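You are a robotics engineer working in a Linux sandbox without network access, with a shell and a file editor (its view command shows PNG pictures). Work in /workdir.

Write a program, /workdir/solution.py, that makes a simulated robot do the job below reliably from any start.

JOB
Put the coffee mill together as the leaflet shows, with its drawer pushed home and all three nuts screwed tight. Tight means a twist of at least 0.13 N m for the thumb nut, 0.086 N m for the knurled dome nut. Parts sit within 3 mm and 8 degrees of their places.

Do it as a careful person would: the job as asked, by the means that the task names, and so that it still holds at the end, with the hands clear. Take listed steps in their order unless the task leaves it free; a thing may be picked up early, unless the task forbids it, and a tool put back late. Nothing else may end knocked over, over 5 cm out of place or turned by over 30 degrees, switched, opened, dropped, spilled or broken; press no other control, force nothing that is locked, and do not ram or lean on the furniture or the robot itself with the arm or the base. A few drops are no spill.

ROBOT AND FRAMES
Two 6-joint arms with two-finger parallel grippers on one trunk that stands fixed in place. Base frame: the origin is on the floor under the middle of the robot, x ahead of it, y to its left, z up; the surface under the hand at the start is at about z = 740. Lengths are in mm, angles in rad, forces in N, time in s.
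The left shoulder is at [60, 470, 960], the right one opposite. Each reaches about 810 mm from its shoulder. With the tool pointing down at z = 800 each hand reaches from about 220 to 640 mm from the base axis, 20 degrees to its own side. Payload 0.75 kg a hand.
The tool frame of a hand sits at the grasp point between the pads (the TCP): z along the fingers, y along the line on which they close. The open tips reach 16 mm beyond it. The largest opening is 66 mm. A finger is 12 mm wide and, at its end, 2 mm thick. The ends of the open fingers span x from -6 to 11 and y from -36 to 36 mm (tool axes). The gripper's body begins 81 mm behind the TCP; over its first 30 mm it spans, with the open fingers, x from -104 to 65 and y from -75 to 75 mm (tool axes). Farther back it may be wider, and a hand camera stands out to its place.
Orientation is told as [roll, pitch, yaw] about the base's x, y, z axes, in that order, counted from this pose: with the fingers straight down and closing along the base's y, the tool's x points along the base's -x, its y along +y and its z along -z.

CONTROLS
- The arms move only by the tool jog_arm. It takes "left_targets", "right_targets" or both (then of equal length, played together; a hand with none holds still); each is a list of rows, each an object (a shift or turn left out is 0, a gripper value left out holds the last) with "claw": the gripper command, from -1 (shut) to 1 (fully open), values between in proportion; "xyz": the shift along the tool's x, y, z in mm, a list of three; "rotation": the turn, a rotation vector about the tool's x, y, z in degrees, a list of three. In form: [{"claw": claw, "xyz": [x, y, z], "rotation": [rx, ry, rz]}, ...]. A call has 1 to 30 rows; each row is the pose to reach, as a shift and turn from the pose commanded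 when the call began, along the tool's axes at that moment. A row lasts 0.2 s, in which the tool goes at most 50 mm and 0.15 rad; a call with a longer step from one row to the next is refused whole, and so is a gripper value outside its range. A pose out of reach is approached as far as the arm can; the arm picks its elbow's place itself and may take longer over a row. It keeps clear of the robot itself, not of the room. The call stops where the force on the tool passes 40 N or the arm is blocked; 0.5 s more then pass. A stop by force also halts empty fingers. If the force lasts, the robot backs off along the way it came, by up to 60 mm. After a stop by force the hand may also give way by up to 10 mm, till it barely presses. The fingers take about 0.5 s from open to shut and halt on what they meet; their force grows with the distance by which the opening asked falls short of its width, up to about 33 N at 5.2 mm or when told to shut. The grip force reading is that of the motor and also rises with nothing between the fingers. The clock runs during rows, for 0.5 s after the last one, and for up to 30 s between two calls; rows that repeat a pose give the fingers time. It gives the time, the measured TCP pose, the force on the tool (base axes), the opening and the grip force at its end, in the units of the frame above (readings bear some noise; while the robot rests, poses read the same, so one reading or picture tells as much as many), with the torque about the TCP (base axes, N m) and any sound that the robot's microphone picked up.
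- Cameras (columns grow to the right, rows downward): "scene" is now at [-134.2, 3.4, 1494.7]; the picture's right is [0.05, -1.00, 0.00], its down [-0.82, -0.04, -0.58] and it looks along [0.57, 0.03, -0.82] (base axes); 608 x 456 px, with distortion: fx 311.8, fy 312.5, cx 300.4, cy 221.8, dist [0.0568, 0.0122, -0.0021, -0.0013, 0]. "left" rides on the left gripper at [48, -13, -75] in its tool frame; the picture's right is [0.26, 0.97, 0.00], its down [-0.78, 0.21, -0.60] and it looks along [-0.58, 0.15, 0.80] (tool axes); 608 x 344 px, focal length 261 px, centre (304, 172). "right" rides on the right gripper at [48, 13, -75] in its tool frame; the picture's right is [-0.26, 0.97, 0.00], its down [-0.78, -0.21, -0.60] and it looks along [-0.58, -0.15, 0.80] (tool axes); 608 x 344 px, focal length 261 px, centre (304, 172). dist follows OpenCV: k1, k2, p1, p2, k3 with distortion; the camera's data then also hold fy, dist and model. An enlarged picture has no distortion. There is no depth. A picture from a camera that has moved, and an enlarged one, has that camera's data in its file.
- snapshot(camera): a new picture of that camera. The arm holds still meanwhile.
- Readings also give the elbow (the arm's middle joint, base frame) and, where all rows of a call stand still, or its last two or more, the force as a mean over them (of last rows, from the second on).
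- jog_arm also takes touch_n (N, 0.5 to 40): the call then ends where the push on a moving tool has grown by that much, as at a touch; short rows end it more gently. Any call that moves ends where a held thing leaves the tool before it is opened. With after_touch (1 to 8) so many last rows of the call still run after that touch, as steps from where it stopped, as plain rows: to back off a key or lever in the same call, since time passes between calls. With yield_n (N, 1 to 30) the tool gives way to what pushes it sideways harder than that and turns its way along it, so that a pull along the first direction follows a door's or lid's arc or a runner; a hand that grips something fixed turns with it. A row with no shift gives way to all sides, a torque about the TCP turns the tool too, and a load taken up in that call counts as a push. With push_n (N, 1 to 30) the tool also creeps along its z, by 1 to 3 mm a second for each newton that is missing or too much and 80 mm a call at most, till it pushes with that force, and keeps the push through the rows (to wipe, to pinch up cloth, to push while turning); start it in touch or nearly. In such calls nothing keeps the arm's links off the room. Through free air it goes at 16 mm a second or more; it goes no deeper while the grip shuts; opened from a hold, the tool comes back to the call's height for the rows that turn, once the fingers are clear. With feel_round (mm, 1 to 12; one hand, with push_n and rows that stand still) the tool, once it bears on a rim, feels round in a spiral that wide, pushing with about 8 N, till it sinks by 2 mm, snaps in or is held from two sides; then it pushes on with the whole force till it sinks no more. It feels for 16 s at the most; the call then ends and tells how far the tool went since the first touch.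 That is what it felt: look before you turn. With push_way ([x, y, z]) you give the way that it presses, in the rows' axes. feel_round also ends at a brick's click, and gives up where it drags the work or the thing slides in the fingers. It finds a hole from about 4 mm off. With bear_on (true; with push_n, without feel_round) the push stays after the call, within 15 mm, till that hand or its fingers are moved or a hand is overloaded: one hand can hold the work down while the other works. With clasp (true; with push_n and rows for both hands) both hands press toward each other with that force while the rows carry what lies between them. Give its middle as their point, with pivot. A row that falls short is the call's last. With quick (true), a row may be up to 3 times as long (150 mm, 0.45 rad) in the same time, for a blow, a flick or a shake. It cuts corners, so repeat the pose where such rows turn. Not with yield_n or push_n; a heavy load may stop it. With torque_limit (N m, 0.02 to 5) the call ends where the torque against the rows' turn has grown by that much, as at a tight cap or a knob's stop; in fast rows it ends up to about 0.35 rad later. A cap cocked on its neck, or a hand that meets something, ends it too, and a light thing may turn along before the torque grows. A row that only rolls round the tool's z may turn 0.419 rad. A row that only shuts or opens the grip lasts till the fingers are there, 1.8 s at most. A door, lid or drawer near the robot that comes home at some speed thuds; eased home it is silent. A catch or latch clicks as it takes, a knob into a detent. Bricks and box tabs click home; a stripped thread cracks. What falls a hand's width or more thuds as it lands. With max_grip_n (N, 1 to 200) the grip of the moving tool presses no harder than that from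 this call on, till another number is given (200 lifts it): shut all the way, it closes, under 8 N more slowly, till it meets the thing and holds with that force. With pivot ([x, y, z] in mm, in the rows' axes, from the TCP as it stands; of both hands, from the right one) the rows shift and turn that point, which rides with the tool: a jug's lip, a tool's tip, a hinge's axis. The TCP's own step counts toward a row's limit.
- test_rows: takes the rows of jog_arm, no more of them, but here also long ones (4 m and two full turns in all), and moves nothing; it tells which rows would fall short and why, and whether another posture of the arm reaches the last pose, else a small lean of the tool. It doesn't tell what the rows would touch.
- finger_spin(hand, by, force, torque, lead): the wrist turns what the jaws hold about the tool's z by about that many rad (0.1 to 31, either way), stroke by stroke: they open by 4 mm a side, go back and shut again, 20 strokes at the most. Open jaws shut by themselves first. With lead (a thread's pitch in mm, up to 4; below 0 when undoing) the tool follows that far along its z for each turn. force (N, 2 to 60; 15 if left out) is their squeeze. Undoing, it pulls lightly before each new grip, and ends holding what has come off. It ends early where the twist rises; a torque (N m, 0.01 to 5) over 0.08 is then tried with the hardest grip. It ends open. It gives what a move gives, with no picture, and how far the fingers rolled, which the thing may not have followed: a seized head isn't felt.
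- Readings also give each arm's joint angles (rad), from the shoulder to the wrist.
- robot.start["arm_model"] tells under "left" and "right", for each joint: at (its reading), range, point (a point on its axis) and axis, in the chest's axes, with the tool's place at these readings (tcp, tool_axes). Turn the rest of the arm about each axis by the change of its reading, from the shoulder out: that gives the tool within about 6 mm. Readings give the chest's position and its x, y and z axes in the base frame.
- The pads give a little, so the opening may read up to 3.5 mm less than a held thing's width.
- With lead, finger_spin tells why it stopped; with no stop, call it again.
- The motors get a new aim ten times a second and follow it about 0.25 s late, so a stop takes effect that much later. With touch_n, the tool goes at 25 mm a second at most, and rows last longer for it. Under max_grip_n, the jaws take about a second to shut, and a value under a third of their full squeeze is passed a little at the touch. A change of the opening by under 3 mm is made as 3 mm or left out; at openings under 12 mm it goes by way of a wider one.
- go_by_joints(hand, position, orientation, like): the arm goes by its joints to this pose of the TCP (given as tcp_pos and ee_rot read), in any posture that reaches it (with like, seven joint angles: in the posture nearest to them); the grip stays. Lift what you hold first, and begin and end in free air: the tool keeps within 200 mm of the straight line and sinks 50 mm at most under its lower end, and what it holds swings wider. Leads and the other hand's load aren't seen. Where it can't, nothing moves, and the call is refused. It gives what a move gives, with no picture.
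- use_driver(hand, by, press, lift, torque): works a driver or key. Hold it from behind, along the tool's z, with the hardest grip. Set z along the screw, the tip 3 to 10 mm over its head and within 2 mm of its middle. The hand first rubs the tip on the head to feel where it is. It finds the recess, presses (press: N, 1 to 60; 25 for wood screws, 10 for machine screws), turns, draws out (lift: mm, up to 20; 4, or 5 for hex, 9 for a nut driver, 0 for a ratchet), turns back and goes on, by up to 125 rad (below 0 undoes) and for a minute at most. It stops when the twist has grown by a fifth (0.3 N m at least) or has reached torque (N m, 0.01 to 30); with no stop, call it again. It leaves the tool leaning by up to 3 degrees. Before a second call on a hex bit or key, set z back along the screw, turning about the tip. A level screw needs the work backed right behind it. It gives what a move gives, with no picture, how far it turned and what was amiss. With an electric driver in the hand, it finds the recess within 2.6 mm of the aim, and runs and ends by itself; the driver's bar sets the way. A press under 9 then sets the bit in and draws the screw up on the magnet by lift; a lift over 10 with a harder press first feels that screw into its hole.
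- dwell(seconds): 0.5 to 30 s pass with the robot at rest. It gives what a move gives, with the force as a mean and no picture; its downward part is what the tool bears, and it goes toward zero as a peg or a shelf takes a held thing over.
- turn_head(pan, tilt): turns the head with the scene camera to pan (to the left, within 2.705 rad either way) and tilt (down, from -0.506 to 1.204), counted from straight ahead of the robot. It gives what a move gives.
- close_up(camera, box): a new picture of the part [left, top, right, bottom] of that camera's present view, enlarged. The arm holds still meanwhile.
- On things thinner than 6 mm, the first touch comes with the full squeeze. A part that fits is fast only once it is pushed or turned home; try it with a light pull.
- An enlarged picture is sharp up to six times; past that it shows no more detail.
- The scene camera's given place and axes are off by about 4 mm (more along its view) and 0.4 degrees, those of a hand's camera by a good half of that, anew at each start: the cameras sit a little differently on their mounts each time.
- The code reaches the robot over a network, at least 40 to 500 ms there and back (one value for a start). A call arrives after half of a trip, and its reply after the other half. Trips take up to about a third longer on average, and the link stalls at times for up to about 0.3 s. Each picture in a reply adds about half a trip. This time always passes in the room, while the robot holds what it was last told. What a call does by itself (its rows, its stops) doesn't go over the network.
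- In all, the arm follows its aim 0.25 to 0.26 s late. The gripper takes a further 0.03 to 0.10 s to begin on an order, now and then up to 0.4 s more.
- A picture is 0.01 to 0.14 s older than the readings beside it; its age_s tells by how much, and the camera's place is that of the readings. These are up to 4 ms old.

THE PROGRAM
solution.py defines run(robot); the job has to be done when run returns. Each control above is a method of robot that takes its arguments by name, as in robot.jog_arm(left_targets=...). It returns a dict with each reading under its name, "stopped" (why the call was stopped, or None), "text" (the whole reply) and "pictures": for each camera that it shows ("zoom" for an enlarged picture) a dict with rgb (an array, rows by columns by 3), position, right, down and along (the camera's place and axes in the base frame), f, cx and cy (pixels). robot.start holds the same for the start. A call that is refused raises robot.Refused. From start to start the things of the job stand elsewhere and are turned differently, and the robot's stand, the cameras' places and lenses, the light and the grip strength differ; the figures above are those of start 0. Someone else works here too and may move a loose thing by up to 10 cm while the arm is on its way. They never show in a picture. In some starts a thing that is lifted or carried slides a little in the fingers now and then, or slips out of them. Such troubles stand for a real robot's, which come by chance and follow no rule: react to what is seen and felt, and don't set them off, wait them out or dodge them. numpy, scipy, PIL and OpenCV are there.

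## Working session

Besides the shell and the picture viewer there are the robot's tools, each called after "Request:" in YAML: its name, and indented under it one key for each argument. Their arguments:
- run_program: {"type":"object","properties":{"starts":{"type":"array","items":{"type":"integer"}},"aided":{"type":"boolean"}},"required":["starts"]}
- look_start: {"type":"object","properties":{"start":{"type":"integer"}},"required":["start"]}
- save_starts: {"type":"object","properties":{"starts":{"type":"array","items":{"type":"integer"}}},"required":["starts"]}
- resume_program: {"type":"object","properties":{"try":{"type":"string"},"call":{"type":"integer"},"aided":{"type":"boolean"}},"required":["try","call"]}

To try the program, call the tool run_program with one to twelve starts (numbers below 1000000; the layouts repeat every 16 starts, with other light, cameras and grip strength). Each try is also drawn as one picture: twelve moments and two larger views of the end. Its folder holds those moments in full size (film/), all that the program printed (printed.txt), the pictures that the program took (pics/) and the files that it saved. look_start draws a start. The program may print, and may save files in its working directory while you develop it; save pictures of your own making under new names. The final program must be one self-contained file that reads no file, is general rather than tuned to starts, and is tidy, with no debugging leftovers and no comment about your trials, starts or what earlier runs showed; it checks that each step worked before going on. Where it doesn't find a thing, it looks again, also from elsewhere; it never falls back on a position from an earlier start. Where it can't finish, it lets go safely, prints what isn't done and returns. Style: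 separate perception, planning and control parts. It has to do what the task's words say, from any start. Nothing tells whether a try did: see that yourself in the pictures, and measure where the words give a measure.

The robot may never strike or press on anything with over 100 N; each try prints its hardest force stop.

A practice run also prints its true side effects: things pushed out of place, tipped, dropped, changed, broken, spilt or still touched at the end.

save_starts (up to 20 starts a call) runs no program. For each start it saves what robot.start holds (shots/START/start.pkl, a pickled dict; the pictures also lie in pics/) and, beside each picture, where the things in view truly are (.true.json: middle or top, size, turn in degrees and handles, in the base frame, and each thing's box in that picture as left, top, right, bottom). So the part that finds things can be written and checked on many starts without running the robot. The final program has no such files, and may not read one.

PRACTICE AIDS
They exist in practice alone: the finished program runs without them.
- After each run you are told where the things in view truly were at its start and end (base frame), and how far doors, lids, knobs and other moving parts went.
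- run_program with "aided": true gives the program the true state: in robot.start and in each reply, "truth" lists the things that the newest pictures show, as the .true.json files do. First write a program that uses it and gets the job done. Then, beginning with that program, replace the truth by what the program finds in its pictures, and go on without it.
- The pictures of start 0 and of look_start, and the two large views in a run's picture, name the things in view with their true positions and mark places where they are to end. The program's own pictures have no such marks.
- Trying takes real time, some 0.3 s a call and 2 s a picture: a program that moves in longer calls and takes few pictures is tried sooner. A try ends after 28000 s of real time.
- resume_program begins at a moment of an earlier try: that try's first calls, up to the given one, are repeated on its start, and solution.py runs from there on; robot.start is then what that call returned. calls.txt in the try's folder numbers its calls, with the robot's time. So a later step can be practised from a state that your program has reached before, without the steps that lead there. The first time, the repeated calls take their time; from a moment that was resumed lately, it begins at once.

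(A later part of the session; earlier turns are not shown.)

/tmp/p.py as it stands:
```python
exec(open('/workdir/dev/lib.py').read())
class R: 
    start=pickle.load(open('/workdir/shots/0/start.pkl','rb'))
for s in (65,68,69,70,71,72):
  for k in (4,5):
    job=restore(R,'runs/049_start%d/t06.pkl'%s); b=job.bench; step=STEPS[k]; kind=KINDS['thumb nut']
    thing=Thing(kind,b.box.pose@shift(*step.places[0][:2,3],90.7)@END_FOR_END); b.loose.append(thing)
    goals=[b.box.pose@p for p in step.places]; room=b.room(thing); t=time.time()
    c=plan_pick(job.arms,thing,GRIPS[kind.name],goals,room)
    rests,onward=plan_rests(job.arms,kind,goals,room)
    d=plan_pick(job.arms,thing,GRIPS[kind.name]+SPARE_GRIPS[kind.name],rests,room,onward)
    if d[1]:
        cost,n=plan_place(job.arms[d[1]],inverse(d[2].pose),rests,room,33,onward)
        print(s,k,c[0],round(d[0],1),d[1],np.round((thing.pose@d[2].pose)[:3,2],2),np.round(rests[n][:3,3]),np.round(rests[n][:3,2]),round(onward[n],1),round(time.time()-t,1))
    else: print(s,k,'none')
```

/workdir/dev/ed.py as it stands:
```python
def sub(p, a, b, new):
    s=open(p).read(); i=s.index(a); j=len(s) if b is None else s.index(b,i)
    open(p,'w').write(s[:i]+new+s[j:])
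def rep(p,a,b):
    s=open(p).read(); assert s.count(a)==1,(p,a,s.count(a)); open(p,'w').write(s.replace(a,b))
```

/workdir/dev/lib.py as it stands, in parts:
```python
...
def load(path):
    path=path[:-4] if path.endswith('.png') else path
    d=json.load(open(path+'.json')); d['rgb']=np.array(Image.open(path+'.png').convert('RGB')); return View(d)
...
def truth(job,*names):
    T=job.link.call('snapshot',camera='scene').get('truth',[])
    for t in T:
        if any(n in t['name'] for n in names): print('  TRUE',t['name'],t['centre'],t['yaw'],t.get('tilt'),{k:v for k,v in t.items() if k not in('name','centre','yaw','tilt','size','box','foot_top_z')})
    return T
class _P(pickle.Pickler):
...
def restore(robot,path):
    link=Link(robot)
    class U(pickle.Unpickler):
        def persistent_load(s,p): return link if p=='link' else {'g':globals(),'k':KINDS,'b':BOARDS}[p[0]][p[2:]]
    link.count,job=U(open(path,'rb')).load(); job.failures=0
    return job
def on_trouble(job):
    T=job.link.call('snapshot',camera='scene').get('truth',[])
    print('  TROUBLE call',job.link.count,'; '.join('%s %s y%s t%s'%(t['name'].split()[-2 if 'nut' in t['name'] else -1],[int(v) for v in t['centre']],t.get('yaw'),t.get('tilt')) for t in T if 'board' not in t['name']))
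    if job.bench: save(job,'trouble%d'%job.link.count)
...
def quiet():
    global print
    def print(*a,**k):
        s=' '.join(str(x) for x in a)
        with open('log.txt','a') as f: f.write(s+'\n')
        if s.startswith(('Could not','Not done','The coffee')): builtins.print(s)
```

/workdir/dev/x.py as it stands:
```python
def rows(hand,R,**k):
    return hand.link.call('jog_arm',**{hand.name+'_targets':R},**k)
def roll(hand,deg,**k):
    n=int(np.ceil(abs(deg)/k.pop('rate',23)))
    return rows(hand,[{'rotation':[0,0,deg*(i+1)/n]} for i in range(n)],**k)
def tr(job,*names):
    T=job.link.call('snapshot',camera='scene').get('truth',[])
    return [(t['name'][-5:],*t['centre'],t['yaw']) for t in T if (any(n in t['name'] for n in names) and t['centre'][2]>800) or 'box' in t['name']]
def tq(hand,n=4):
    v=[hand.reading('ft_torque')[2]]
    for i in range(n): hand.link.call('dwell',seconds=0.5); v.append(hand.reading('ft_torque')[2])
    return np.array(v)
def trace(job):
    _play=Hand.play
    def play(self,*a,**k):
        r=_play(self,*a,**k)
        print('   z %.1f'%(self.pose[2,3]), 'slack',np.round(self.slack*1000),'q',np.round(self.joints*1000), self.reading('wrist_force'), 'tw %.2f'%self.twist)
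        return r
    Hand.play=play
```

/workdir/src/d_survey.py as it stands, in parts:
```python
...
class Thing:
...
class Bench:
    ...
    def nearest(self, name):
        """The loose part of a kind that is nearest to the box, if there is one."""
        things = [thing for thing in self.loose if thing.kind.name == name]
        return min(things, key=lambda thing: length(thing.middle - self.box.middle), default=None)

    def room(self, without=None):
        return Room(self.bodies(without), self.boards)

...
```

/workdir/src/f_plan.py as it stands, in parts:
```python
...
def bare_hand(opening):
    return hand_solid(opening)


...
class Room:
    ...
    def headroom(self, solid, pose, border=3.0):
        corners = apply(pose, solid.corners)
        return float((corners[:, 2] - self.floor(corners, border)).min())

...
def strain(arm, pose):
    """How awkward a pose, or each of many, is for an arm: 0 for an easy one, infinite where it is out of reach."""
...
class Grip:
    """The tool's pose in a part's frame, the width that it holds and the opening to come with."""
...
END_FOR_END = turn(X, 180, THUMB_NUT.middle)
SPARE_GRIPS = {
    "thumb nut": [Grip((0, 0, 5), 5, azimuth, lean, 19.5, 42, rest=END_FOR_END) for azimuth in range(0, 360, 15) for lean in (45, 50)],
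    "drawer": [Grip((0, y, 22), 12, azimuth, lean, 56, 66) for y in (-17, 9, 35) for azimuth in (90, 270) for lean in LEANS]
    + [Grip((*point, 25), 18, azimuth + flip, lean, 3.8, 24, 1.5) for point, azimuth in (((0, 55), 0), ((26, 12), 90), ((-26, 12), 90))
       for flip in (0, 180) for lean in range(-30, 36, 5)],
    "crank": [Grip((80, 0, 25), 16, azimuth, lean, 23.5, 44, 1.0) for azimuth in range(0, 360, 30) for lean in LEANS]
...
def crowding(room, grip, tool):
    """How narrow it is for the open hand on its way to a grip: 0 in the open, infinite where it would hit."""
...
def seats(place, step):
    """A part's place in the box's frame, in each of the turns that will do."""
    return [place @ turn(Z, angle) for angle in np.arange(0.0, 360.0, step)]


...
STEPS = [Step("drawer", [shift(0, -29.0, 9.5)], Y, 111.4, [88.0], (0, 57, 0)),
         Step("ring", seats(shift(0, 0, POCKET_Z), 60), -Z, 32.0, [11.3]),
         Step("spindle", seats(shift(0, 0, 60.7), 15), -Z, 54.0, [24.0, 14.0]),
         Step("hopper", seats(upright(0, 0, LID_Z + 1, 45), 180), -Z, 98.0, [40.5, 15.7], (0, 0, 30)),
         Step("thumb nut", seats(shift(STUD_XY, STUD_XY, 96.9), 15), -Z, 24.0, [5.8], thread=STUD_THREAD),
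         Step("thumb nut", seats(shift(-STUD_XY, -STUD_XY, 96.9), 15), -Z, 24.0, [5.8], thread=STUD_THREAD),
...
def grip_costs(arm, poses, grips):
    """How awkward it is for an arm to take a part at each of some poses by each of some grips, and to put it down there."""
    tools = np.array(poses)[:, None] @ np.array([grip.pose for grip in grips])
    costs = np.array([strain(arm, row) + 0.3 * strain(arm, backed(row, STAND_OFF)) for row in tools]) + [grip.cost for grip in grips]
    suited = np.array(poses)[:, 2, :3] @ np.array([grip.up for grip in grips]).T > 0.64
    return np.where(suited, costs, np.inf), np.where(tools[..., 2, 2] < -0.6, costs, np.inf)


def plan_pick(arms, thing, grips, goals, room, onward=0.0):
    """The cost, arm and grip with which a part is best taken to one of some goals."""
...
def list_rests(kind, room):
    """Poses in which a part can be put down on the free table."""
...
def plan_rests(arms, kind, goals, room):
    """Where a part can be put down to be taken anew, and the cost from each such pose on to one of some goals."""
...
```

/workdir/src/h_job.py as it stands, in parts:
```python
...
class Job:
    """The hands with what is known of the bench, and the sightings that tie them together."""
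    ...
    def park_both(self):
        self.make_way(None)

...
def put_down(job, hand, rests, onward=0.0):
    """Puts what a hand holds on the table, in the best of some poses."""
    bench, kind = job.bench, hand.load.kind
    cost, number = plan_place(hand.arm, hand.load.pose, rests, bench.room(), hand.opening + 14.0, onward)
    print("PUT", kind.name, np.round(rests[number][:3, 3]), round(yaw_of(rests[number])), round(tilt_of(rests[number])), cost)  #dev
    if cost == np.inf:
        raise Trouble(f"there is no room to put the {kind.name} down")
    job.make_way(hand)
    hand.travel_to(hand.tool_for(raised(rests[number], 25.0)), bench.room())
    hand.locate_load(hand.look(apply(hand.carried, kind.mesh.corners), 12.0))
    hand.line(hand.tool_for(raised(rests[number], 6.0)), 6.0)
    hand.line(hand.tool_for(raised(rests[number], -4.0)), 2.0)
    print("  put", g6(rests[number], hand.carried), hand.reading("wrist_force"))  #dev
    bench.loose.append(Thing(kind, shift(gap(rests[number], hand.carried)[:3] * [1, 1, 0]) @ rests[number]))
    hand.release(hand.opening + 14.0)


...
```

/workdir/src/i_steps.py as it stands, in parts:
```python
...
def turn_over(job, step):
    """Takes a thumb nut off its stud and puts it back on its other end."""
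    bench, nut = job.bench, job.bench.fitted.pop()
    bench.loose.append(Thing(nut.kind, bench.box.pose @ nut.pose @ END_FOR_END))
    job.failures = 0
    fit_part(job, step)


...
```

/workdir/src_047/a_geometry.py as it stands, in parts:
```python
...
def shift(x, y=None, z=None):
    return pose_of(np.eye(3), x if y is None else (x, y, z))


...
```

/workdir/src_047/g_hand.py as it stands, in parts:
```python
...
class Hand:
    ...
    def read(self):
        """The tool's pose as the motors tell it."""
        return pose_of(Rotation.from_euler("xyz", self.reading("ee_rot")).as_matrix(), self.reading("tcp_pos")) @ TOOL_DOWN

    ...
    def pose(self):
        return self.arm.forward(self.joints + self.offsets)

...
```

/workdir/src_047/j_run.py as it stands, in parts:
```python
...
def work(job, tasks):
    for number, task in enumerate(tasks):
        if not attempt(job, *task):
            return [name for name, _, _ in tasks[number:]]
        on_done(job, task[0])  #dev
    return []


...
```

```bash
cd /workdir && cat > /tmp/p2.py <<'EOF'
exec(open('/workdir/dev/lib.py').read())
class R: 
    start=pickle.load(open('/workdir/shots/0/start.pkl','rb'))
s=65
for k in (4,5):
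    job=restore(R,'runs/049_start%d/t06.pkl'%s); b=job.bench; step=STEPS[k]; kind=KINDS['thumb nut']
    thing=Thing(kind,b.box.pose@shift(*step.places[0][:2,3],90.7)@END_FOR_END); b.loose.append(thing)
    goals=[b.box.pose@p for p in step.places]; room=b.room(thing)
    rests,onward=plan_rests(job.arms,kind,goals,room)
    print('onward',np.round(onward.reshape(3,2,24)[:,1]))
    G=SPARE_GRIPS[kind.name][:48]
    for name,arm in job.arms.items():
        c=grip_costs(arm,[thing.pose],G)[0][0]
        print(k,name,np.round(c)); print(' crowd',np.round([crowding(room,g,thing.pose@g.pose) for g in G]))
        for g in G[:2]:
            tools=np.array(rests)@g.pose
            print(' strain',np.round(strain(arm,tools).reshape(3,2,24)[:,1]), 'head',round(room.headroom(bare_hand(g.width),tools[30]),1),np.round(tools[30][:3,2],2))
EOF
python3 /tmp/p2.py 2>&1 | head -70
```

```text
onward [[17. 17. 16. 16. 16. 16. 17. 26. 26. 26. 26. 26. 26. inf inf inf inf 16. 17. 17. 26. 26. 26. 26.]
 [17. 16. 16. 16. 16. 16. inf 26. 28. inf 27. inf inf inf inf inf inf inf inf inf inf inf 27. 26.]
 [16. 25. 27. 28. 28. inf inf inf inf inf inf inf 25. 25. 27. 28. 28. 28. 15. 14. 15. 14. inf 19.]]
4 left [inf inf inf inf inf inf  7.  7.  4.  4.  3.  4.  5.  6. inf inf inf inf  4.  5.  3.  4.  5.  5. inf inf inf inf inf inf inf inf inf inf inf inf inf inf inf inf inf inf inf inf inf inf inf inf]
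 crowd [inf inf inf inf inf inf inf inf inf inf inf inf inf inf inf inf inf inf inf inf  4.  3.  2.  3.  2.  2.  2.  2.  2.  2.  2.  2.  2.  2.  2.  2.  2.  2.  2.  3.  4.  3. inf inf inf inf inf inf]
 strain [[inf  0.  0.  0.  0.  0.  0.  0.  0.  0.  0.  0.  0.  0.  0.  0.  0.  0.  0. inf inf inf inf inf]
 [ 0.  0.  0.  0.  0.  1.  4. inf inf inf  4.  2.  1.  0.  0.  0.  0.  0. inf inf inf inf inf  0.]
 [inf inf inf inf inf inf inf inf inf inf inf inf inf inf inf inf inf inf inf inf inf inf inf inf]] head 0.7 [ 0.    0.71 -0.71]
 strain [[inf  0.  0.  0.  0.  0.  0.  0.  0.  0.  0.  0.  0.  0.  0.  0.  0.  0.  0. inf inf inf inf inf]
 [ 0.  0.  0.  0.  0.  1.  2.  3.  4.  4.  2.  1.  0.  0.  0.  0.  0.  0. inf inf inf inf inf  0.]
 [inf inf inf inf inf inf inf inf inf inf inf inf inf inf inf inf inf inf inf inf inf inf inf inf]] head 4.9 [ 0.    0.64 -0.77]
4 right [ 3.  4.  4.  4.  4. inf inf inf inf inf inf inf inf inf  4.  5.  3.  4.  3.  4.  3.  4.  3.  4.  3.  4.  3.  4.  4. inf inf inf inf inf inf inf  4. inf  3.  4.  3.  4.  3.  4.  3.  4.  3.  4.]
 crowd [inf inf inf inf inf inf inf inf inf inf inf inf inf inf inf inf inf inf inf inf  4.  3.  2.  3.  2.  2.  2.  2.  2.  2.  2.  2.  2.  2.  2.  2.  2.  2.  2.  3.  4.  3. inf inf inf inf inf inf]
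 strain [[inf inf inf inf inf inf inf inf inf inf inf inf inf inf inf inf inf inf inf inf inf inf inf inf]
 [ 1.  0.  0.  2. inf inf  2.  0.  0.  1. inf inf inf inf inf inf inf inf inf inf inf inf inf inf]
 [inf inf inf inf inf inf  0.  0.  0.  0.  0.  0.  0.  0.  0.  0.  0.  0.  0.  0.  0.  0.  0.  0.]] head 0.7 [ 0.    0.71 -0.71]
 strain [[inf inf inf inf inf inf inf inf inf inf inf inf inf inf inf inf inf inf inf inf inf inf inf inf]
 [ 2.  0.  0.  2. inf inf  2.  0.  0.  1. inf inf inf inf inf inf inf inf inf inf inf inf inf inf]
 [inf inf inf inf inf inf  0.  0.  0.  0.  0.  0.  0.  0.  0.  0.  0.  0.  0.  0.  0.  0.  0.  0.]] head 4.9 [ 0.    0.64 -0.77]
onward [[15. 15. 15. 15. 15. 15. 15. 25. 25. 25. 25. 25. 25. inf inf inf inf 15. 15. 15. 25. 25. 25. 25.]
 [15. 15. 15. 15. 15. 15. 26. 25. 26. inf 26. inf inf inf inf inf inf inf inf inf inf inf 26. 25.]
 [16. 25. 28. 28. 28. inf inf inf inf inf inf inf 25. 25. 28. 28. 28. 28. 15. 15. 15. 15. inf 19.]]
5 left [inf inf inf inf inf inf  6.  6.  4.  4.  3.  4.  4.  4.  6.  7. inf inf inf inf  4.  5.  3.  4.  3.  4.  4.  5. inf inf inf inf inf inf inf inf inf inf inf inf inf inf inf inf inf inf inf inf]
 crowd [ 2.  2.  2.  2.  2.  2.  2.  2.  2.  2.  2.  2.  2.  2.  2.  3.  4.  3. inf inf inf inf inf inf inf inf inf inf inf inf inf inf inf inf inf inf inf inf inf inf inf inf inf inf  4.  3.  2.  3.]
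 strain [[inf  0.  0.  0.  0.  0.  0.  0.  0.  0.  0.  0.  0.  0.  0.  0.  0.  0.  0. inf inf inf inf inf]
 [ 0.  0.  0.  0.  0.  1.  4. inf inf inf  4.  2.  1.  0.  0.  0.  0.  0. inf inf inf inf inf  0.]
 [inf inf inf inf inf inf inf inf inf inf inf inf inf inf inf inf inf inf inf inf inf inf inf inf]] head 0.7 [ 0.    0.71 -0.71]
 strain [[inf  0.  0.  0.  0.  0.  0.  0.  0.  0.  0.  0.  0.  0.  0.  0.  0.  0.  0. inf inf inf inf inf]
 [ 0.  0.  0.  0.  0.  1.  2.  3.  4.  4.  2.  1.  0.  0.  0.  0.  0.  0. inf inf inf inf inf  0.]
 [inf inf inf inf inf inf inf inf inf inf inf inf inf inf inf inf inf inf inf inf inf inf inf inf]] head 4.9 [ 0.    0.64 -0.77]
5 right [inf inf inf inf inf inf inf inf inf inf inf inf inf inf inf inf inf inf inf inf  4.  5.  3.  4.  3.  4.  3.  4.  4.  5. inf inf inf inf inf inf  4.  4.  3.  4.  3.  4.  3.  4.  5.  6. inf inf]
 crowd [ 2.  2.  2.  2.  2.  2.  2.  2.  2.  2.  2.  2.  2.  2.  2.  3.  4.  3. inf inf inf inf inf inf inf inf inf inf inf inf inf inf inf inf inf inf inf inf inf inf inf inf inf inf  4.  3.  2.  3.]
 strain [[inf inf inf inf inf inf inf inf inf inf inf inf inf inf inf inf inf inf inf inf inf inf inf inf]
 [ 1.  0.  0.  2. inf inf  2.  0.  0.  1. inf inf inf inf inf inf inf inf inf inf inf inf inf inf]
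 [inf inf inf inf inf inf  0.  0.  0.  0.  0.  0.  0.  0.  0.  0.  0.  0.  0.  0.  0.  0.  0.  0.]] head 0.7 [ 0.    0.71 -0.71]
 strain [[inf inf inf inf inf inf inf inf inf inf inf inf inf inf inf inf inf inf inf inf inf inf inf inf]
 [ 2.  0.  0.  2. inf inf  2.  0.  0.  1. inf inf inf inf inf inf inf inf inf inf inf inf inf inf]
 [inf inf inf inf inf inf  0.  0.  0.  0.  0.  0.  0.  0.  0.  0.  0.  0.  0.  0.  0.  0.  0.  0.]] head 4.9 [ 0.    0.64 -0.77]
```

```bash
cd /workdir && cat > /tmp/e.py <<'EOF'
exec(open('/workdir/dev/ed.py').read())
rep('src/f_plan.py','[Grip((0, 0, 5), 5, azimuth, lean, 19.5, 42, rest=END_FOR_END) for azimuth in range(0, 360, 15) for lean in (45, 50)]','[Grip((0, 0, 5), 5, 0, lean, 19.5, 42, rest=END_FOR_END) for lean in (45, 50)]')
open('src/f_plan.py','a').write('''

def plan_turn_over(arms, kind, pose, room):
    """A thumb nut that stands at a pose, counted as upside down and as turned so that a hand can lay it on its side."""
    rests, things = list_rests(kind, room), [Thing(kind, seat @ END_FOR_END) for seat in seats(pose, 15)]
    return min(things, key=lambda thing: plan_pick(arms, thing, SPARE_GRIPS[kind.name], rests, room)[0])
''')
rep('src/i_steps.py','bench.loose.append(Thing(nut.kind, bench.box.pose @ nut.pose @ END_FOR_END))','bench.loose.append(plan_turn_over(job.arms, nut.kind, bench.box.pose @ nut.pose, bench.room()))')
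rep('/tmp/p.py',"thing=Thing(kind,b.box.pose@shift(*step.places[0][:2,3],90.7)@END_FOR_END)","t=time.time(); thing=plan_turn_over(job.arms,kind,b.box.pose@shift(*step.places[0][:2,3],90.7),b.room())")
rep('/tmp/p.py',"room=b.room(thing); t=time.time()","room=b.room(thing)")
EOF
python3 /tmp/e.py; python3 /tmp/p.py
```

```text
65 4 none
65 5 inf 19.7 left [-0.2  -0.68 -0.71] [328. 232. 750.] [0. 1. 0.] 14.7 9.5
68 4 none
68 5 inf 19.8 left [-0.18 -0.68 -0.71] [328. 232. 750.] [0. 1. 0.] 14.7 9.9
69 4 inf 27.9 left [ 0.71  0.01 -0.71] [330. 248. 750.] [-0. -1.  0.] 16.5 10.8
69 5 inf 20.0 left [-0.17 -0.69 -0.71] [330. 248. 750.] [-0. -1.  0.] 14.9 10.7
70 4 none
70 5 inf 19.8 left [-0.18 -0.68 -0.71] [328. 232. 750.] [0. 1. 0.] 14.7 10.5
71 4 inf 28.3 left [ 0.71 -0.04 -0.71] [328. 232. 750.] [0. 1. 0.] 16.1 11.3
71 5 inf 19.7 left [-0.22 -0.67 -0.71] [328. 232. 750.] [0. 1. 0.] 14.7 11.0
72 4 inf 39.6 right [ 0.77  0.03 -0.64] [ 328. -270.  750.] [-1.  0.  0.] 24.7 11.8
72 5 inf 19.8 left [-0.16 -0.69 -0.71] [332. 248. 750.] [-0. -1.  0.] 14.7 11.7
```

```bash
cd /workdir && cat > /tmp/e.py <<'EOF'
exec(open('/workdir/dev/ed.py').read())
rep('src/f_plan.py','''    rests, things = list_rests(kind, room), [Thing(kind, seat @ END_FOR_END) for seat in seats(pose, 15)]
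    return min(things, key=lambda thing: plan_pick(arms, thing, SPARE_GRIPS[kind.name], rests, room)[0])''',
'''    rests, onward = plan_rests(arms, kind, seats(pose, 15), room)
    things = [Thing(kind, seat @ END_FOR_END) for seat in seats(pose, 15)]
    return min(things, key=lambda thing: plan_pick(arms, thing, SPARE_GRIPS[kind.name], rests, room, onward)[0])''')
EOF
python3 /tmp/e.py; sed -i 's/for k in (4,5)/for k in (4,)/' /tmp/p.py; python3 /tmp/p.py
```

```text
65 4 inf 23.5 left [ 0.68 -0.2  -0.71] [328. 232. 750.] [0. 1. 0.] 16.4 30.3
68 4 inf 24.1 left [ 0.62 -0.35 -0.71] [332. 248. 750.] [-0. -1.  0.] 16.4 30.6
69 4 inf 23.2 left [ 0.69 -0.17 -0.71] [330. 248. 750.] [-0. -1.  0.] 16.5 29.9
70 4 inf 24.0 left [ 0.62 -0.35 -0.71] [332. 248. 750.] [-0. -1.  0.] 16.4 29.6
71 4 inf 23.0 left [ 0.67 -0.22 -0.71] [328. 232. 750.] [0. 1. 0.] 16.1 28.8
72 4 inf 24.1 left [ 0.62 -0.33 -0.71] [332. 248. 750.] [-0. -1.  0.] 16.4 30.1
```

```bash
cd /workdir && cat > dev/flip.py <<'EOF'
exec(open('/workdir/dev/lib.py').read()); exec(open('/workdir/dev/x.py').read()); quiet()
def run(robot):
    job=Job(robot); b=job.bench
    if work(job,[TASKS[0],TASKS[1],TASKS[6]]): return
    k=int(os.getcwd().split('start')[-1])%2
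    nut=b.nearest('thumb nut'); b.loose.remove(nut)
    other=b.nearest('thumb nut'); b.loose.remove(other); b.cups.append(other.body)
    b.loose.append(plan_turn_over(job.arms,nut.kind,nut.pose,b.room()))
    STEPS[:]=[STEPS[3],STEPS[4+k]]
    if work(job,[TASKS[7+2*k]]): return
    truth(job,'thumb')
    global turn_over
    inner=turn_over
    def turn_over(job,step):
        print('TURN OVER'); inner(job,step); truth(job,'thumb')
    work(job,[TASKS[8+2*k]])
    job.park_both(); truth(job,'thumb')
EOF
cp dev/flip.py solution.py
```

```text
(no output)
```

Request:
run_program:
  starts: [65,68,69,70,71,72,66,61]
  aided: true

```text
start 65: the program ran to its end; ended at 512 s after 267 calls; force stops 0; side effects: none; picture: runs/050_start65/film.png
truly, at the start (base frame, mm): coffee mill box middle [585.0, 14.0, 791.0], turned 80.0 degrees; mill drawer middle [500.0, 296.0, 769.0], turned 143.0 degrees; ring burr middle [492.0, 176.0, 762.0], turned -5.0 degrees; burr spindle middle [667.0, 184.0, 804.0], turned -90.0 degrees; mill hopper middle [655.0, -205.0, 776.0], turned -90.0 degrees; mill crank middle [423.0, -264.0, 758.0], turned 24.0 degrees; thumb nut middle [553.0, -165.0, 758.0], turned -104.0 degrees; thumb nut middle [494.0, -156.0, 758.0], turned 69.0 degrees; knurled dome nut middle [576.0, -355.0, 750.0], turned -166.0 degrees; hopper board middle [595.0, -205.0, 745.0], turned -90.0 degrees
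truly, at the end (base frame, mm): coffee mill box middle [294.0, -80.0, 791.0], turned 177.0 degrees; mill drawer middle [500.0, 296.0, 769.0], turned 143.0 degrees; ring burr middle [492.0, 176.0, 762.0], turned -5.0 degrees; burr spindle middle [667.0, 184.0, 804.0], turned -90.0 degrees; mill hopper middle [295.0, -80.0, 853.0], turned -138.0 degrees; mill crank middle [423.0, -264.0, 758.0], turned 24.0 degrees; thumb nut middle [553.0, -165.0, 758.0], turned -104.0 degrees; thumb nut middle [348.0, -31.0, 839.0], turned 59.0 degrees; knurled dome nut middle [576.0, -355.0, 750.0], turned -166.0 degrees
Could not put on the second thumb nut: no hand can take the thumb nut.

start 68: the program ran to its end; ended at 487 s after 257 calls; force stops 0; side effects: none; picture: runs/050_start68/film.png
truly, at the start (base frame, mm): coffee mill box middle [525.0, 17.0, 791.0], turned -79.0 degrees; mill drawer middle [474.0, 335.0, 767.0], turned -109.0 degrees; ring burr middle [447.0, 147.0, 762.0], turned 16.0 degrees; burr spindle middle [620.0, 181.0, 804.0], turned -89.0 degrees; mill hopper middle [621.0, -198.0, 776.0], turned -89.0 degrees; mill crank middle [433.0, -246.0, 768.0], turned -46.0 degrees; thumb nut middle [442.0, -136.0, 758.0], turned -4.0 degrees; thumb nut middle [533.0, -209.0, 758.0], turned -153.0 degrees; knurled dome nut middle [445.0, -335.0, 750.0], turned -177.0 degrees; burr board middle [549.0, 224.0, 752.0], turned -89.0 degrees; hopper board middle [561.0, -199.0, 745.0], turned -89.0 degrees
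truly, at the end (base frame, mm): coffee mill box middle [295.0, -86.0, 791.0], turned -179.0 degrees; mill drawer middle [474.0, 335.0, 767.0], turned -109.0 degrees; ring burr middle [447.0, 147.0, 762.0], turned 16.0 degrees; burr spindle middle [620.0, 181.0, 804.0], turned -89.0 degrees; mill hopper middle [295.0, -86.0, 853.0], turned -134.0 degrees; mill crank middle [433.0, -246.0, 768.0], turned -46.0 degrees; thumb nut middle [244.0, -139.0, 839.0], turned 122.0 degrees; thumb nut middle [533.0, -209.0, 758.0], turned -153.0 degrees; knurled dome nut middle [445.0, -335.0, 750.0], turned -177.0 degrees
Could not put on the first thumb nut: no hand can take the thumb nut.

start 69: the program ran to its end; ended at 458 s after 261 calls; force stops 0; side effects: none; picture: runs/050_start69/film.png
truly, at the start (base frame, mm): coffee mill box middle [487.0, 61.0, 791.0], turned -94.0 degrees; mill drawer middle [477.0, 384.0, 767.0], turned -156.0 degrees; ring burr middle [460.0, 189.0, 762.0], turned 163.0 degrees; burr spindle middle [615.0, 230.0, 804.0], turned -90.0 degrees; mill hopper middle [622.0, -266.0, 775.0], turned 92.0 degrees; mill crank middle [502.0, -296.0, 758.0], turned 144.0 degrees; thumb nut middle [443.0, -150.0, 758.0], turned 40.0 degrees; thumb nut middle [522.0, -66.0, 758.0], turned -99.0 degrees; knurled dome nut middle [369.0, -194.0, 750.0], turned -111.0 degrees; hopper board middle [545.0, -155.0, 745.0], turned -90.0 degrees; burr board middle [545.0, 275.0, 752.0], turned -90.0 degrees
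truly, at the end (base frame, mm): coffee mill box middle [313.0, -66.0, 791.0], turned 180.0 degrees; mill drawer middle [477.0, 384.0, 767.0], turned -156.0 degrees; ring burr middle [460.0, 189.0, 762.0], turned 163.0 degrees; burr spindle middle [615.0, 230.0, 804.0], turned -90.0 degrees; mill hopper middle [312.0, -67.0, 853.0], turned -135.0 degrees; mill crank middle [502.0, -296.0, 758.0], turned 144.0 degrees; thumb nut middle [365.0, -14.0, 839.0], turned -38.0 degrees; thumb nut middle [522.0, -66.0, 758.0], turned -99.0 degrees; knurled dome nut middle [369.0, -194.0, 750.0], turned -111.0 degrees
Could not put on the second thumb nut: no hand can take the thumb nut.

start 70: the program ran to its end; ended at 431 s after 259 calls; force stops 0; side effects: none; picture: runs/050_start70/film.png
truly, at the start (base frame, mm): coffee mill box middle [520.0, 9.0, 791.0], turned -92.0 degrees; mill drawer middle [459.0, 285.0, 769.0], turned -27.0 degrees; ring burr middle [562.0, 181.0, 762.0], turned 32.0 degrees; burr spindle middle [626.0, 194.0, 804.0], turned -86.0 degrees; mill hopper middle [613.0, -192.0, 776.0], turned 100.0 degrees; mill crank middle [472.0, -265.0, 768.0], turned 86.0 degrees; thumb nut middle [521.0, -129.0, 758.0], turned 50.0 degrees; thumb nut middle [476.0, -138.0, 758.0], turned -129.0 degrees; knurled dome nut middle [401.0, -288.0, 750.0], turned 174.0 degrees; burr board middle [554.0, 235.0, 752.0], turned -86.0 degrees; hopper board middle [545.0, -205.0, 745.0], turned -90.0 degrees
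truly, at the end (base frame, mm): coffee mill box middle [299.0, -81.0, 791.0], turned 179.0 degrees; mill drawer middle [459.0, 285.0, 769.0], turned -27.0 degrees; ring burr middle [562.0, 181.0, 762.0], turned 32.0 degrees; burr spindle middle [626.0, 194.0, 804.0], turned -86.0 degrees; mill hopper middle [299.0, -80.0, 853.0], turned 44.0 degrees; mill crank middle [472.0, -265.0, 768.0], turned 86.0 degrees; thumb nut middle [521.0, -129.0, 758.0], turned 50.0 degrees; thumb nut middle [247.0, -133.0, 839.0], turned -136.0 degrees; knurled dome nut middle [401.0, -288.0, 750.0], turned 174.0 degrees
Could not put on the first thumb nut: no hand can take the thumb nut.

start 71: the program ran to its end; ended at 778 s after 341 calls; force stops 0; side effects: none; picture: runs/050_start71/film.png
truly, at the start (base frame, mm): coffee mill box middle [496.0, 7.0, 791.0], turned 20.0 degrees; mill drawer middle [445.0, 291.0, 769.0], turned -58.0 degrees; ring burr middle [616.0, 273.0, 762.0], turned -27.0 degrees; burr spindle middle [626.0, 179.0, 804.0], turned -88.0 degrees; mill hopper middle [630.0, -248.0, 776.0], turned -92.0 degrees; mill crank middle [480.0, -226.0, 768.0], turned 20.0 degrees; thumb nut middle [536.0, -116.0, 758.0], turned 176.0 degrees; thumb nut middle [471.0, -120.0, 758.0], turned -70.0 degrees; knurled dome nut middle [459.0, -308.0, 760.0], turned 31.0 degrees; hopper board middle [545.0, -205.0, 745.0], turned -90.0 degrees; burr board middle [555.0, 221.0, 752.0], turned -88.0 degrees
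truly, at the end (base frame, mm): coffee mill box middle [289.0, -79.0, 791.0], turned 174.0 degrees; mill drawer middle [445.0, 291.0, 769.0], turned -58.0 degrees; ring burr middle [616.0, 273.0, 762.0], turned -27.0 degrees; burr spindle middle [626.0, 179.0, 804.0], turned -88.0 degrees; mill hopper middle [289.0, -79.0, 853.0], turned -141.0 degrees; mill crank middle [480.0, -226.0, 768.0], turned 20.0 degrees; thumb nut middle [536.0, -116.0, 758.0], turned 176.0 degrees; thumb nut middle [346.0, -33.0, 839.0], turned -65.0 degrees; knurled dome nut middle [459.0, -308.0, 760.0], turned 31.0 degrees
Could not put on the second thumb nut: the thumb nut has slipped out of the fingers.

start 72: the program ran to its end; ended at 221 s after 110 calls; force stops 0; side effects: mill nut0 is still touched; picture: runs/050_start72/film.png
truly, at the start (base frame, mm): coffee mill box middle [459.0, 16.0, 791.0], turned -114.0 degrees; mill drawer middle [536.0, 329.0, 769.0], turned -148.0 degrees; ring burr middle [570.0, 181.0, 762.0], turned -36.0 degrees; burr spindle middle [636.0, 201.0, 804.0], turned -84.0 degrees; mill hopper middle [644.0, -262.0, 776.0], turned 2.0 degrees; mill crank middle [408.0, -277.0, 765.0], turned 59.0 degrees; thumb nut middle [475.0, -126.0, 758.0], turned -129.0 degrees; thumb nut middle [521.0, -141.0, 758.0], turned -173.0 degrees; knurled dome nut middle [496.0, -332.0, 750.0], turned 156.0 degrees; burr board middle [562.0, 238.0, 752.0], turned -84.0 degrees; hopper board middle [545.0, -205.0, 745.0], turned -90.0 degrees
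truly, at the end (base frame, mm): coffee mill box middle [311.0, -78.0, 791.0], turned -178.0 degrees; mill drawer middle [536.0, 329.0, 769.0], turned -148.0 degrees; ring burr middle [570.0, 181.0, 762.0], turned -36.0 degrees; burr spindle middle [636.0, 201.0, 804.0], turned -84.0 degrees; mill hopper middle [310.0, -78.0, 853.0], turned 48.0 degrees; mill crank middle [408.0, -277.0, 765.0], turned 59.0 degrees; thumb nut middle [295.0, -469.0, 1074.0], turned 95.0 degrees; thumb nut middle [521.0, -141.0, 758.0], turned -173.0 degrees; knurled dome nut middle [496.0, -332.0, 750.0], turned 156.0 degrees
Could not put on the first thumb nut: there is no room to put the thumb nut down.
Could not put on the first thumb nut: there is no room to put the thumb nut down.
Could not put on the first thumb nut: there is no room to put the thumb nut down.
Could not put on the first thumb nut: there is no room to put the thumb nut down.
Could not put on the first thumb nut: there is no room to put the thumb nut down.

start 66: the program ran to its end; ended at 1162 s after 565 calls; force stops 0; side effects: none; picture: runs/050_start66/film.png
truly, at the start (base frame, mm): coffee mill box middle [460.0, 105.0, 791.0], turned 0.0 degrees; mill drawer middle [437.0, 384.0, 769.0], turned 115.0 degrees; ring burr middle [507.0, 274.0, 762.0], turned 12.0 degrees; burr spindle middle [614.0, 284.0, 804.0], turned -94.0 degrees; mill hopper middle [605.0, -105.0, 776.0], turned -90.0 degrees; mill crank middle [383.0, -143.0, 758.0], turned 39.0 degrees; thumb nut middle [468.0, -72.0, 758.0], turned 45.0 degrees; thumb nut middle [520.0, -105.0, 758.0], turned 90.0 degrees; knurled dome nut middle [436.0, -226.0, 750.0], turned 101.0 degrees; hopper board middle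 [545.0, -105.0, 745.0], turned -90.0 degrees; burr board middle [548.0, 334.0, 752.0], turned -94.0 degrees
truly, at the end (base frame, mm): coffee mill box middle [307.0, -30.0, 791.0], turned -176.0 degrees; mill drawer middle [437.0, 384.0, 769.0], turned 115.0 degrees; ring burr middle [507.0, 274.0, 762.0], turned 12.0 degrees; burr spindle middle [614.0, 284.0, 804.0], turned -94.0 degrees; mill hopper middle [307.0, -29.0, 853.0], turned -131.0 degrees; mill crank middle [383.0, -143.0, 758.0], turned 39.0 degrees; thumb nut middle [259.0, -86.0, 839.0], turned 135.0 degrees; thumb nut middle [520.0, -105.0, 758.0], turned 90.0 degrees; knurled dome nut middle [436.0, -226.0, 750.0], turned 101.0 degrees; burr board middle [548.0, 334.0, 752.0], turned -94.0 degrees
Could not put on the hopper: the box is not where it was.
Could not put on the hopper: the box is not where it was.

start 61: the program ran to its end; ended at 569 s after 273 calls; force stops 0; side effects: none; picture: runs/050_start61/film.png
truly, at the start (base frame, mm): coffee mill box middle [439.0, 14.0, 791.0], turned -64.0 degrees; mill drawer middle [589.0, 280.0, 769.0], turned 63.0 degrees; ring burr middle [446.0, 158.0, 762.0], turned 74.0 degrees; burr spindle middle [615.0, 180.0, 804.0], turned -90.0 degrees; mill hopper middle [605.0, -205.0, 776.0], turned -90.0 degrees; mill crank middle [390.0, -278.0, 764.0], turned -1.0 degrees; thumb nut middle [460.0, -139.0, 758.0], turned -5.0 degrees; thumb nut middle [520.0, -205.0, 758.0], turned 90.0 degrees; knurled dome nut middle [475.0, -255.0, 760.0], turned 70.0 degrees; hopper board middle [545.0, -205.0, 745.0], turned -90.0 degrees; burr board middle [545.0, 225.0, 752.0], turned -90.0 degrees
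truly, at the end (base frame, mm): coffee mill box middle [307.0, -82.0, 791.0], turned 179.0 degrees; mill drawer middle [589.0, 280.0, 769.0], turned 63.0 degrees; ring burr middle [446.0, 158.0, 762.0], turned 74.0 degrees; burr spindle middle [615.0, 180.0, 804.0], turned -90.0 degrees; mill hopper middle [307.0, -83.0, 853.0], turned -136.0 degrees; mill crank middle [390.0, -278.0, 764.0], turned -1.0 degrees; thumb nut middle [359.0, -31.0, 839.0], turned 138.0 degrees; thumb nut middle [520.0, -205.0, 758.0], turned 90.0 degrees; knurled dome nut middle [475.0, -255.0, 760.0], turned 70.0 degrees
Could not put on the second thumb nut: no hand can take the thumb nut.
```

```bash
cd /workdir; for s in 66 71 72; do echo == $s; grep "DONE\|PICK\|PUT\|SLID\|BLOCKED\|TROUBLE\|MISSED\|SOUND\|twists\|CHECK\|Could\|SCAN\|CLOSE\|crept\|TRUE\|height\|TURN\|  put\|held" runs/050_start$s/log.txt | cut -c1-200; done; grep -B3 -A1 "Could not put on the hopper" runs/050_start66/log.txt | cut -c1-200
```

```text
== 66
DONE find the parts t=33
DONE bring the box within reach t=67
PICK hopper right 35 4.3
  held [-0.33  0.41  0.84 -0.54 -0.08  0.02] 21.4
Could not put on the hopper: the box is not where it was.
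  TROUBLE call 50 box [309, -26, 791] y-178.0 t0; drawer [437, 384, 769] y115.0 t0; burr [507, 274, 762] y12.0 t0; spindle [614, 284, 804] y-94.0 t0; hopper [311, -23, 945] y48.0 t1; crank [383, -143,
Could not put on the hopper: the box is not where it was.
  TROUBLE call 62 box [309, -26, 791] y-178.0 t0; drawer [437, 384, 769] y115.0 t0; burr [507, 274, 762] y12.0 t0; spindle [614, 284, 804] y-94.0 t0; hopper [309, -23, 946] y48.0 t0; crank [383, -143,
PUT hopper [ 320. -290.  740.] -165 0 12.324523483830776
  put [ 1.37  2.34  0.69  0.97 -0.38 -0.39] [-3.3 -3.7 17. ]
PICK hopper right 5 0.9
  held [ 0.   -0.1   0.27  0.23 -0.25  0.29] 21.4
  CHECK hopper [-0.66 -0.1   0.12 -0.18 -0.17 -0.13] 0.69
DONE put on the hopper t=213
PICK thumb nut left 45 30.8
  held [ 0.8  -0.05  2.12  0.13 -0.18 -0.14] 18.8
PUT thumb nut [337. 236. 750.] 150 90 25.73957380869669
  put [ 4.9  -4.02 -0.29 -0.66 -1.    0.2 ] [-1.   0.5  7.9]
PICK thumb nut left 0 18.1
  held [ 0.79 -0.18 -0.03  0.33  0.1   0.35] 17.5
PUT thumb nut [322. 240. 750.] 0 90 18.00150621453286
  put [ 1.48 -0.97 -1.1  -0.37 -0.39 -0.14] [-2.2  1.7 10.1]
PICK thumb nut left 50 6.4
  held [-1.53 -0.14  1.28  0.14  0.42 -0.1 ] 17.6
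  BLOCKED thumb nut 5.8
  CHECK thumb nut [ 1.98 -1.14 -1.27  0.73 -0.55 -0.01] 0.63
DONE put on the first thumb nut t=393
  TRUE thumb nut [260.0, -81.0, 839.0] 175.0 180 {}
  TRUE thumb nut [520.0, -105.0, 758.0] 90.0 0 {}
  crept [ 2.    2.17 -0.78  2.08  1.66 -3.16]
  height -0.5 [0.13 0.1  0.1  0.12 0.14 0.08]
  height -0.3 [0.15 0.1  0.12 0.13 0.13 0.1 ]
  height 0.1 [0.06 0.15 0.09 0.09 0.08 0.14]
  height -0.3 [0.09 0.08 0.1  0.11 0.11 0.09]
TURN OVER
PICK thumb nut right 50 31.4
  held [-1.09  0.05  0.44 -0.29 -0.75 -0.1 ] 18.7
PUT thumb nut [ 328. -270.  750.] 180 90 26.05857127770607
  put [-1.79 -1.63  0.84 -0.28  0.29  0.08] [-3.8 -3.3 14.3]
PICK thumb nut right 10 14.9
  held [-0.91  0.16  0.19 -0.32  0.41  0.01] 17.6
PUT thumb nut [ 318. -262.  750.] -75 90 14.714813164773318
  put [-1.18 -0.68 -0.88 -0.16  0.22  0.29] [-6.3 -4.1 15.7]
PICK thumb nut right 45 4.5
  held [ 0.14  0.18 -0.83 -0.29  0.1  -0.12] 17.6
  BLOCKED thumb nut 5.8
  CHECK thumb nut [ 0.44  0.45  0.01 -0.11  0.48 -0.02] 0.6
  TRUE thumb nut [261.0, -83.0, 845.0] 160.0 0 {}
  TRUE thumb nut [520.0, -105.0, 758.0] 90.0 0 {}
  height 4.4 [0.11 0.13 0.1  0.12 0.16 0.08]
  height 2.6 [0.1  0.16 0.09 0.1  0.11 0.13]
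  height 0.9 [0.15 0.09 0.1  0.08 0.11 0.11]
  height 0.3 [0.08 0.11 0.11 0.07 0.1  0.2 ]
  twists [0.38 0.42] 0.106 17.8
DONE tighten the first thumb nut t=1157
  TRUE thumb nut [259.0, -86.0, 839.0] 135.0 0 {}
  TRUE thumb nut [520.0, -105.0, 758.0] 90.0 0 {}
== 71
DONE find the parts t=41
DONE bring the box within reach t=83
PICK hopper right 25 1.5
  held [ 2.16 -0.14 -0.69  0.19  0.73  0.39] 21.4
  CHECK hopper [ 0.42 -0.12  0.48  0.2   0.23  0.4 ] 0.61
DONE put on the hopper t=152
PICK thumb nut right 50 40.9
  held [-1.46 -0.07  0.79  0.21  0.    0.59] 18.5
PUT thumb nut [ 327. -266.  750.] -150 90 33.68062893653038
  put [ 1.08  1.53 -0.3   0.35 -0.19 -0.4 ] [0.6 2.1 8. ]
PICK thumb nut right 0 15.8
  held [-0.    0.06 -0.07 -0.12  0.31 -0.05] 17.5
PUT thumb nut [ 318. -262.  750.] -75 90 15.493684403571953
  put [-0.43 -0.36  0.19 -0.1   0.12  0.2 ] [-8.2 -5.9 15.3]
PICK thumb nut right 45 4.8
  STOP 125 jog_arm stopped in row 5 (right hand): the held thing left the tool; the commanded pose is now the measured one
Could not put on the second thumb nut: the thumb nut has slipped out of the fingers.
  TROUBLE call 126 box [293, -75, 791] y176.0 t0; drawer [445, 291, 769] y-58.0 t0; burr [616, 273, 762] y-27.0 t0; spindle [626, 179, 804] y-88.0 t0; hopper [293, -75, 853] y-139.0 t0; crank [480, -2
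  CLOSE 0.57 107 [ 318. -277.  750.] [ 318. -277.  750.] 89
PICK thumb nut right 1 15.8
  held [-0.11  0.08  0.21 -0.37  0.11  0.27] 17.5
PUT thumb nut [ 313. -266.  750.] -30 90 15.361091839819577
  put [-0.81 -0.45 -0.45 -0.05  0.06 -0.07] [-3.8 -1.7 15.2]
PICK thumb nut right 45 4.7
  held [-0.02  0.09 -1.11  0.31 -0.32  0.42] 17.7
  BLOCKED thumb nut 5.8
  CHECK thumb nut [-0.48 -0.52 -0.04 -0.55 -1.29 -0.03] 0.57
DONE put on the second thumb nut t=451
  TRUE thumb nut [536.0, -116.0, 758.0] 176.0 0 {}
  TRUE thumb nut [348.0, -27.0, 845.0] -26.0 0 {}
  crept [ 2.8   3.67  2.42  1.36 -0.5  -0.55]
  height 4.0 [0.09 0.11 0.13 0.08 0.09 0.12]
  height 2.5 [0.13 0.08 0.09 0.13 0.07 0.14]
  height 0.6 [0.11 0.08 0.1  0.14 0.13 0.14]
  height 0.3 [0.14 0.13 0.14 0.13 0.1  0.1 ]
  twists [-0.04  0.2   0.34  0.42] 0.108 17.7
DONE tighten the second thumb nut t=772
  TRUE thumb nut [536.0, -116.0, 758.0] 176.0 0 {}
  TRUE thumb nut [346.0, -33.0, 839.0] -65.0 0 {}
== 72
DONE find the parts t=29
DONE bring the box within reach t=54
PICK hopper right 30 4.4
  held [ 0.15  0.41  0.   -0.05  0.24 -0.61] 20.8
  CHECK hopper [ 0.89 -0.39 -0.28  0.04 -0.    0.24] 0.72
DONE put on the hopper t=102
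PICK thumb nut right 50 44.0
  held [-0.91 -0.03 -1.33 -0.   -0.13  0.83] 19.0
PUT thumb nut [330. 240. 740.] 0 0 inf
Could not put on the first thumb nut: there is no room to put the thumb nut down.
  TROUBLE call 81 box [311, -78, 791] y-178.0 t0; drawer [536, 329, 769] y-148.0 t0; burr [570, 181, 762] y-36.0 t0; spindle [636, 201, 804] y-84.0 t0; hopper [310, -78, 853] y48.0 t0; crank [408, -27
PUT thumb nut [330. 240. 740.] 0 0 inf
Could not put on the first thumb nut: there is no room to put the thumb nut down.
  TROUBLE call 89 box [311, -78, 791] y-178.0 t0; drawer [536, 329, 769] y-148.0 t0; burr [570, 181, 762] y-36.0 t0; spindle [636, 201, 804] y-84.0 t0; hopper [310, -78, 853] y48.0 t0; crank [408, -27
PUT thumb nut [330. 240. 740.] 0 0 inf
Could not put on the first thumb nut: there is no room to put the thumb nut down.
  TROUBLE call 96 box [311, -78, 791] y-178.0 t0; drawer [536, 329, 769] y-148.0 t0; burr [570, 181, 762] y-36.0 t0; spindle [636, 201, 804] y-84.0 t0; hopper [310, -78, 853] y48.0 t0; crank [408, -27
PUT thumb nut [330. 240. 740.] 0 0 inf
Could not put on the first thumb nut: there is no room to put the thumb nut down.
  TROUBLE call 103 box [311, -78, 791] y-178.0 t0; drawer [536, 329, 769] y-148.0 t0; burr [570, 181, 762] y-36.0 t0; spindle [636, 201, 804] y-84.0 t0; hopper [310, -78, 853] y48.0 t0; crank [408, -2
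PUT thumb nut [330. 240. 740.] 0 0 inf
Could not put on the first thumb nut: there is no room to put the thumb nut down.
  TROUBLE call 110 box [311, -78, 791] y-178.0 t0; drawer [536, 329, 769] y-148.0 t0; burr [570, 181, 762] y-36.0 t0; spindle [636, 201, 804] y-84.0 t0; hopper [310, -78, 853] y48.0 t0; crank [408, -2
  [13] box 0.74 n43 [ 1.8  1.8  0.4  0.1 -0.  -0.2]
  [14] hopper 0.62 n532 [ 0.   0.  -0.1 -0.  -0.  -0. ]
  [15] box 0.00 n10 [ 1.9  5.6  1.3  0.5 -0.6  1.9]
Could not put on the hopper: the box is not where it was.
  TROUBLE call 50 box [309, -26, 791] y-178.0 t0; drawer [437, 384, 769] y115.0 t0; burr [507, 274, 762] y12.0 t0; spindle [614, 284, 804] y-94.0 t0; hopper [311, -23, 945] y48.0 t1; crank [383, -143,
--
  [18] box 0.72 n50 [-3.8 -2.2 -0.3 -0.1  0.1  0.3]
  [19] hopper 0.61 n536 [ 0.1  0.  -0.  -0.  -0.1 -0. ]
  [20] box 0.00 n0 [ 7.7  0.3 -1.7  0.5 -0.6  1.9]
Could not put on the hopper: the box is not where it was.
  TROUBLE call 62 box [309, -26, 791] y-178.0 t0; drawer [437, 384, 769] y115.0 t0; burr [507, 274, 762] y12.0 t0; spindle [614, 284, 804] y-94.0 t0; hopper [309, -23, 946] y48.0 t0; crank [383, -143,
```

```bash
cd /workdir
cat > /tmp/e.py <<'EOF'
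exec(open('/workdir/dev/ed.py').read())
rep('src/f_plan.py','[Grip((0, 0, 5), 5, 0, lean, 19.5, 42, rest=END_FOR_END) for lean in (45, 50)]','''[Grip((0, 0, 5), 5, azimuth, lean, 19.5, 42, rest=END_FOR_END)
                  for azimuth, lean in ((180, -40), (180, -45), (0, 45), (0, 50))]''')
rep('src/h_job.py','hand.opening + 14.0, onward)','hand.opening + 14.0, np.minimum(onward, 100.0))')
EOF
python3 /tmp/e.py; sed -i 's/for k in (4,)/for k in (4,5)/; s/for s in (65,68,69,70,71,72)/for s in (65,69,72)/' /tmp/p.py; python3 /tmp/p.py
cat > dev/flip.py <<'EOF'
exec(open('/workdir/dev/lib.py').read()); exec(open('/workdir/dev/x.py').read()); quiet()
def run(robot):
    job=Job(robot); b=job.bench
    if work(job,[TASKS[0],TASKS[1],TASKS[6]]): return
    k=int(os.getcwd().split('start')[-1])%2
    step=STEPS[4+k]; STEPS[:]=[STEPS[3],step]
    if work(job,[TASKS[7+2*k]]): return
    other=b.nearest('thumb nut'); b.loose.remove(other); b.cups.append(other.body)
    for n in range(2):
        print('TURN OVER')
        try: turn_over(job,step)
        except Trouble as t:
            print('Could not turn over:',t); on_trouble(job); return
        T=truth(job,'thumb')
        if any(t['name']=='thumb nut' and t['centre'][2]>800 and t['tilt']>90 for t in T): b.fitted[-1].pose=shift(0,0,-6.2)@b.fitted[-1].pose
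    job.park_both(); truth(job,'thumb')
EOF
cp dev/flip.py solution.py
```

```text
65 4 inf 23.5 left [ 0.68 -0.2  -0.71] [328. 232. 750.] [0. 1. 0.] 16.4 33.0
65 5 inf 19.7 left [-0.2  -0.68 -0.71] [328. 232. 750.] [0. 1. 0.] 14.7 31.5
69 4 inf 23.2 left [ 0.69 -0.17 -0.71] [330. 248. 750.] [-0. -1.  0.] 16.5 33.1
69 5 inf 20.0 left [-0.17 -0.69 -0.71] [330. 248. 750.] [-0. -1.  0.] 14.9 31.8
72 4 inf 24.1 left [ 0.62 -0.33 -0.71] [332. 248. 750.] [-0. -1.  0.] 16.4 34.5
72 5 inf 19.8 left [-0.16 -0.69 -0.71] [332. 248. 750.] [-0. -1.  0.] 14.7 32.5
```

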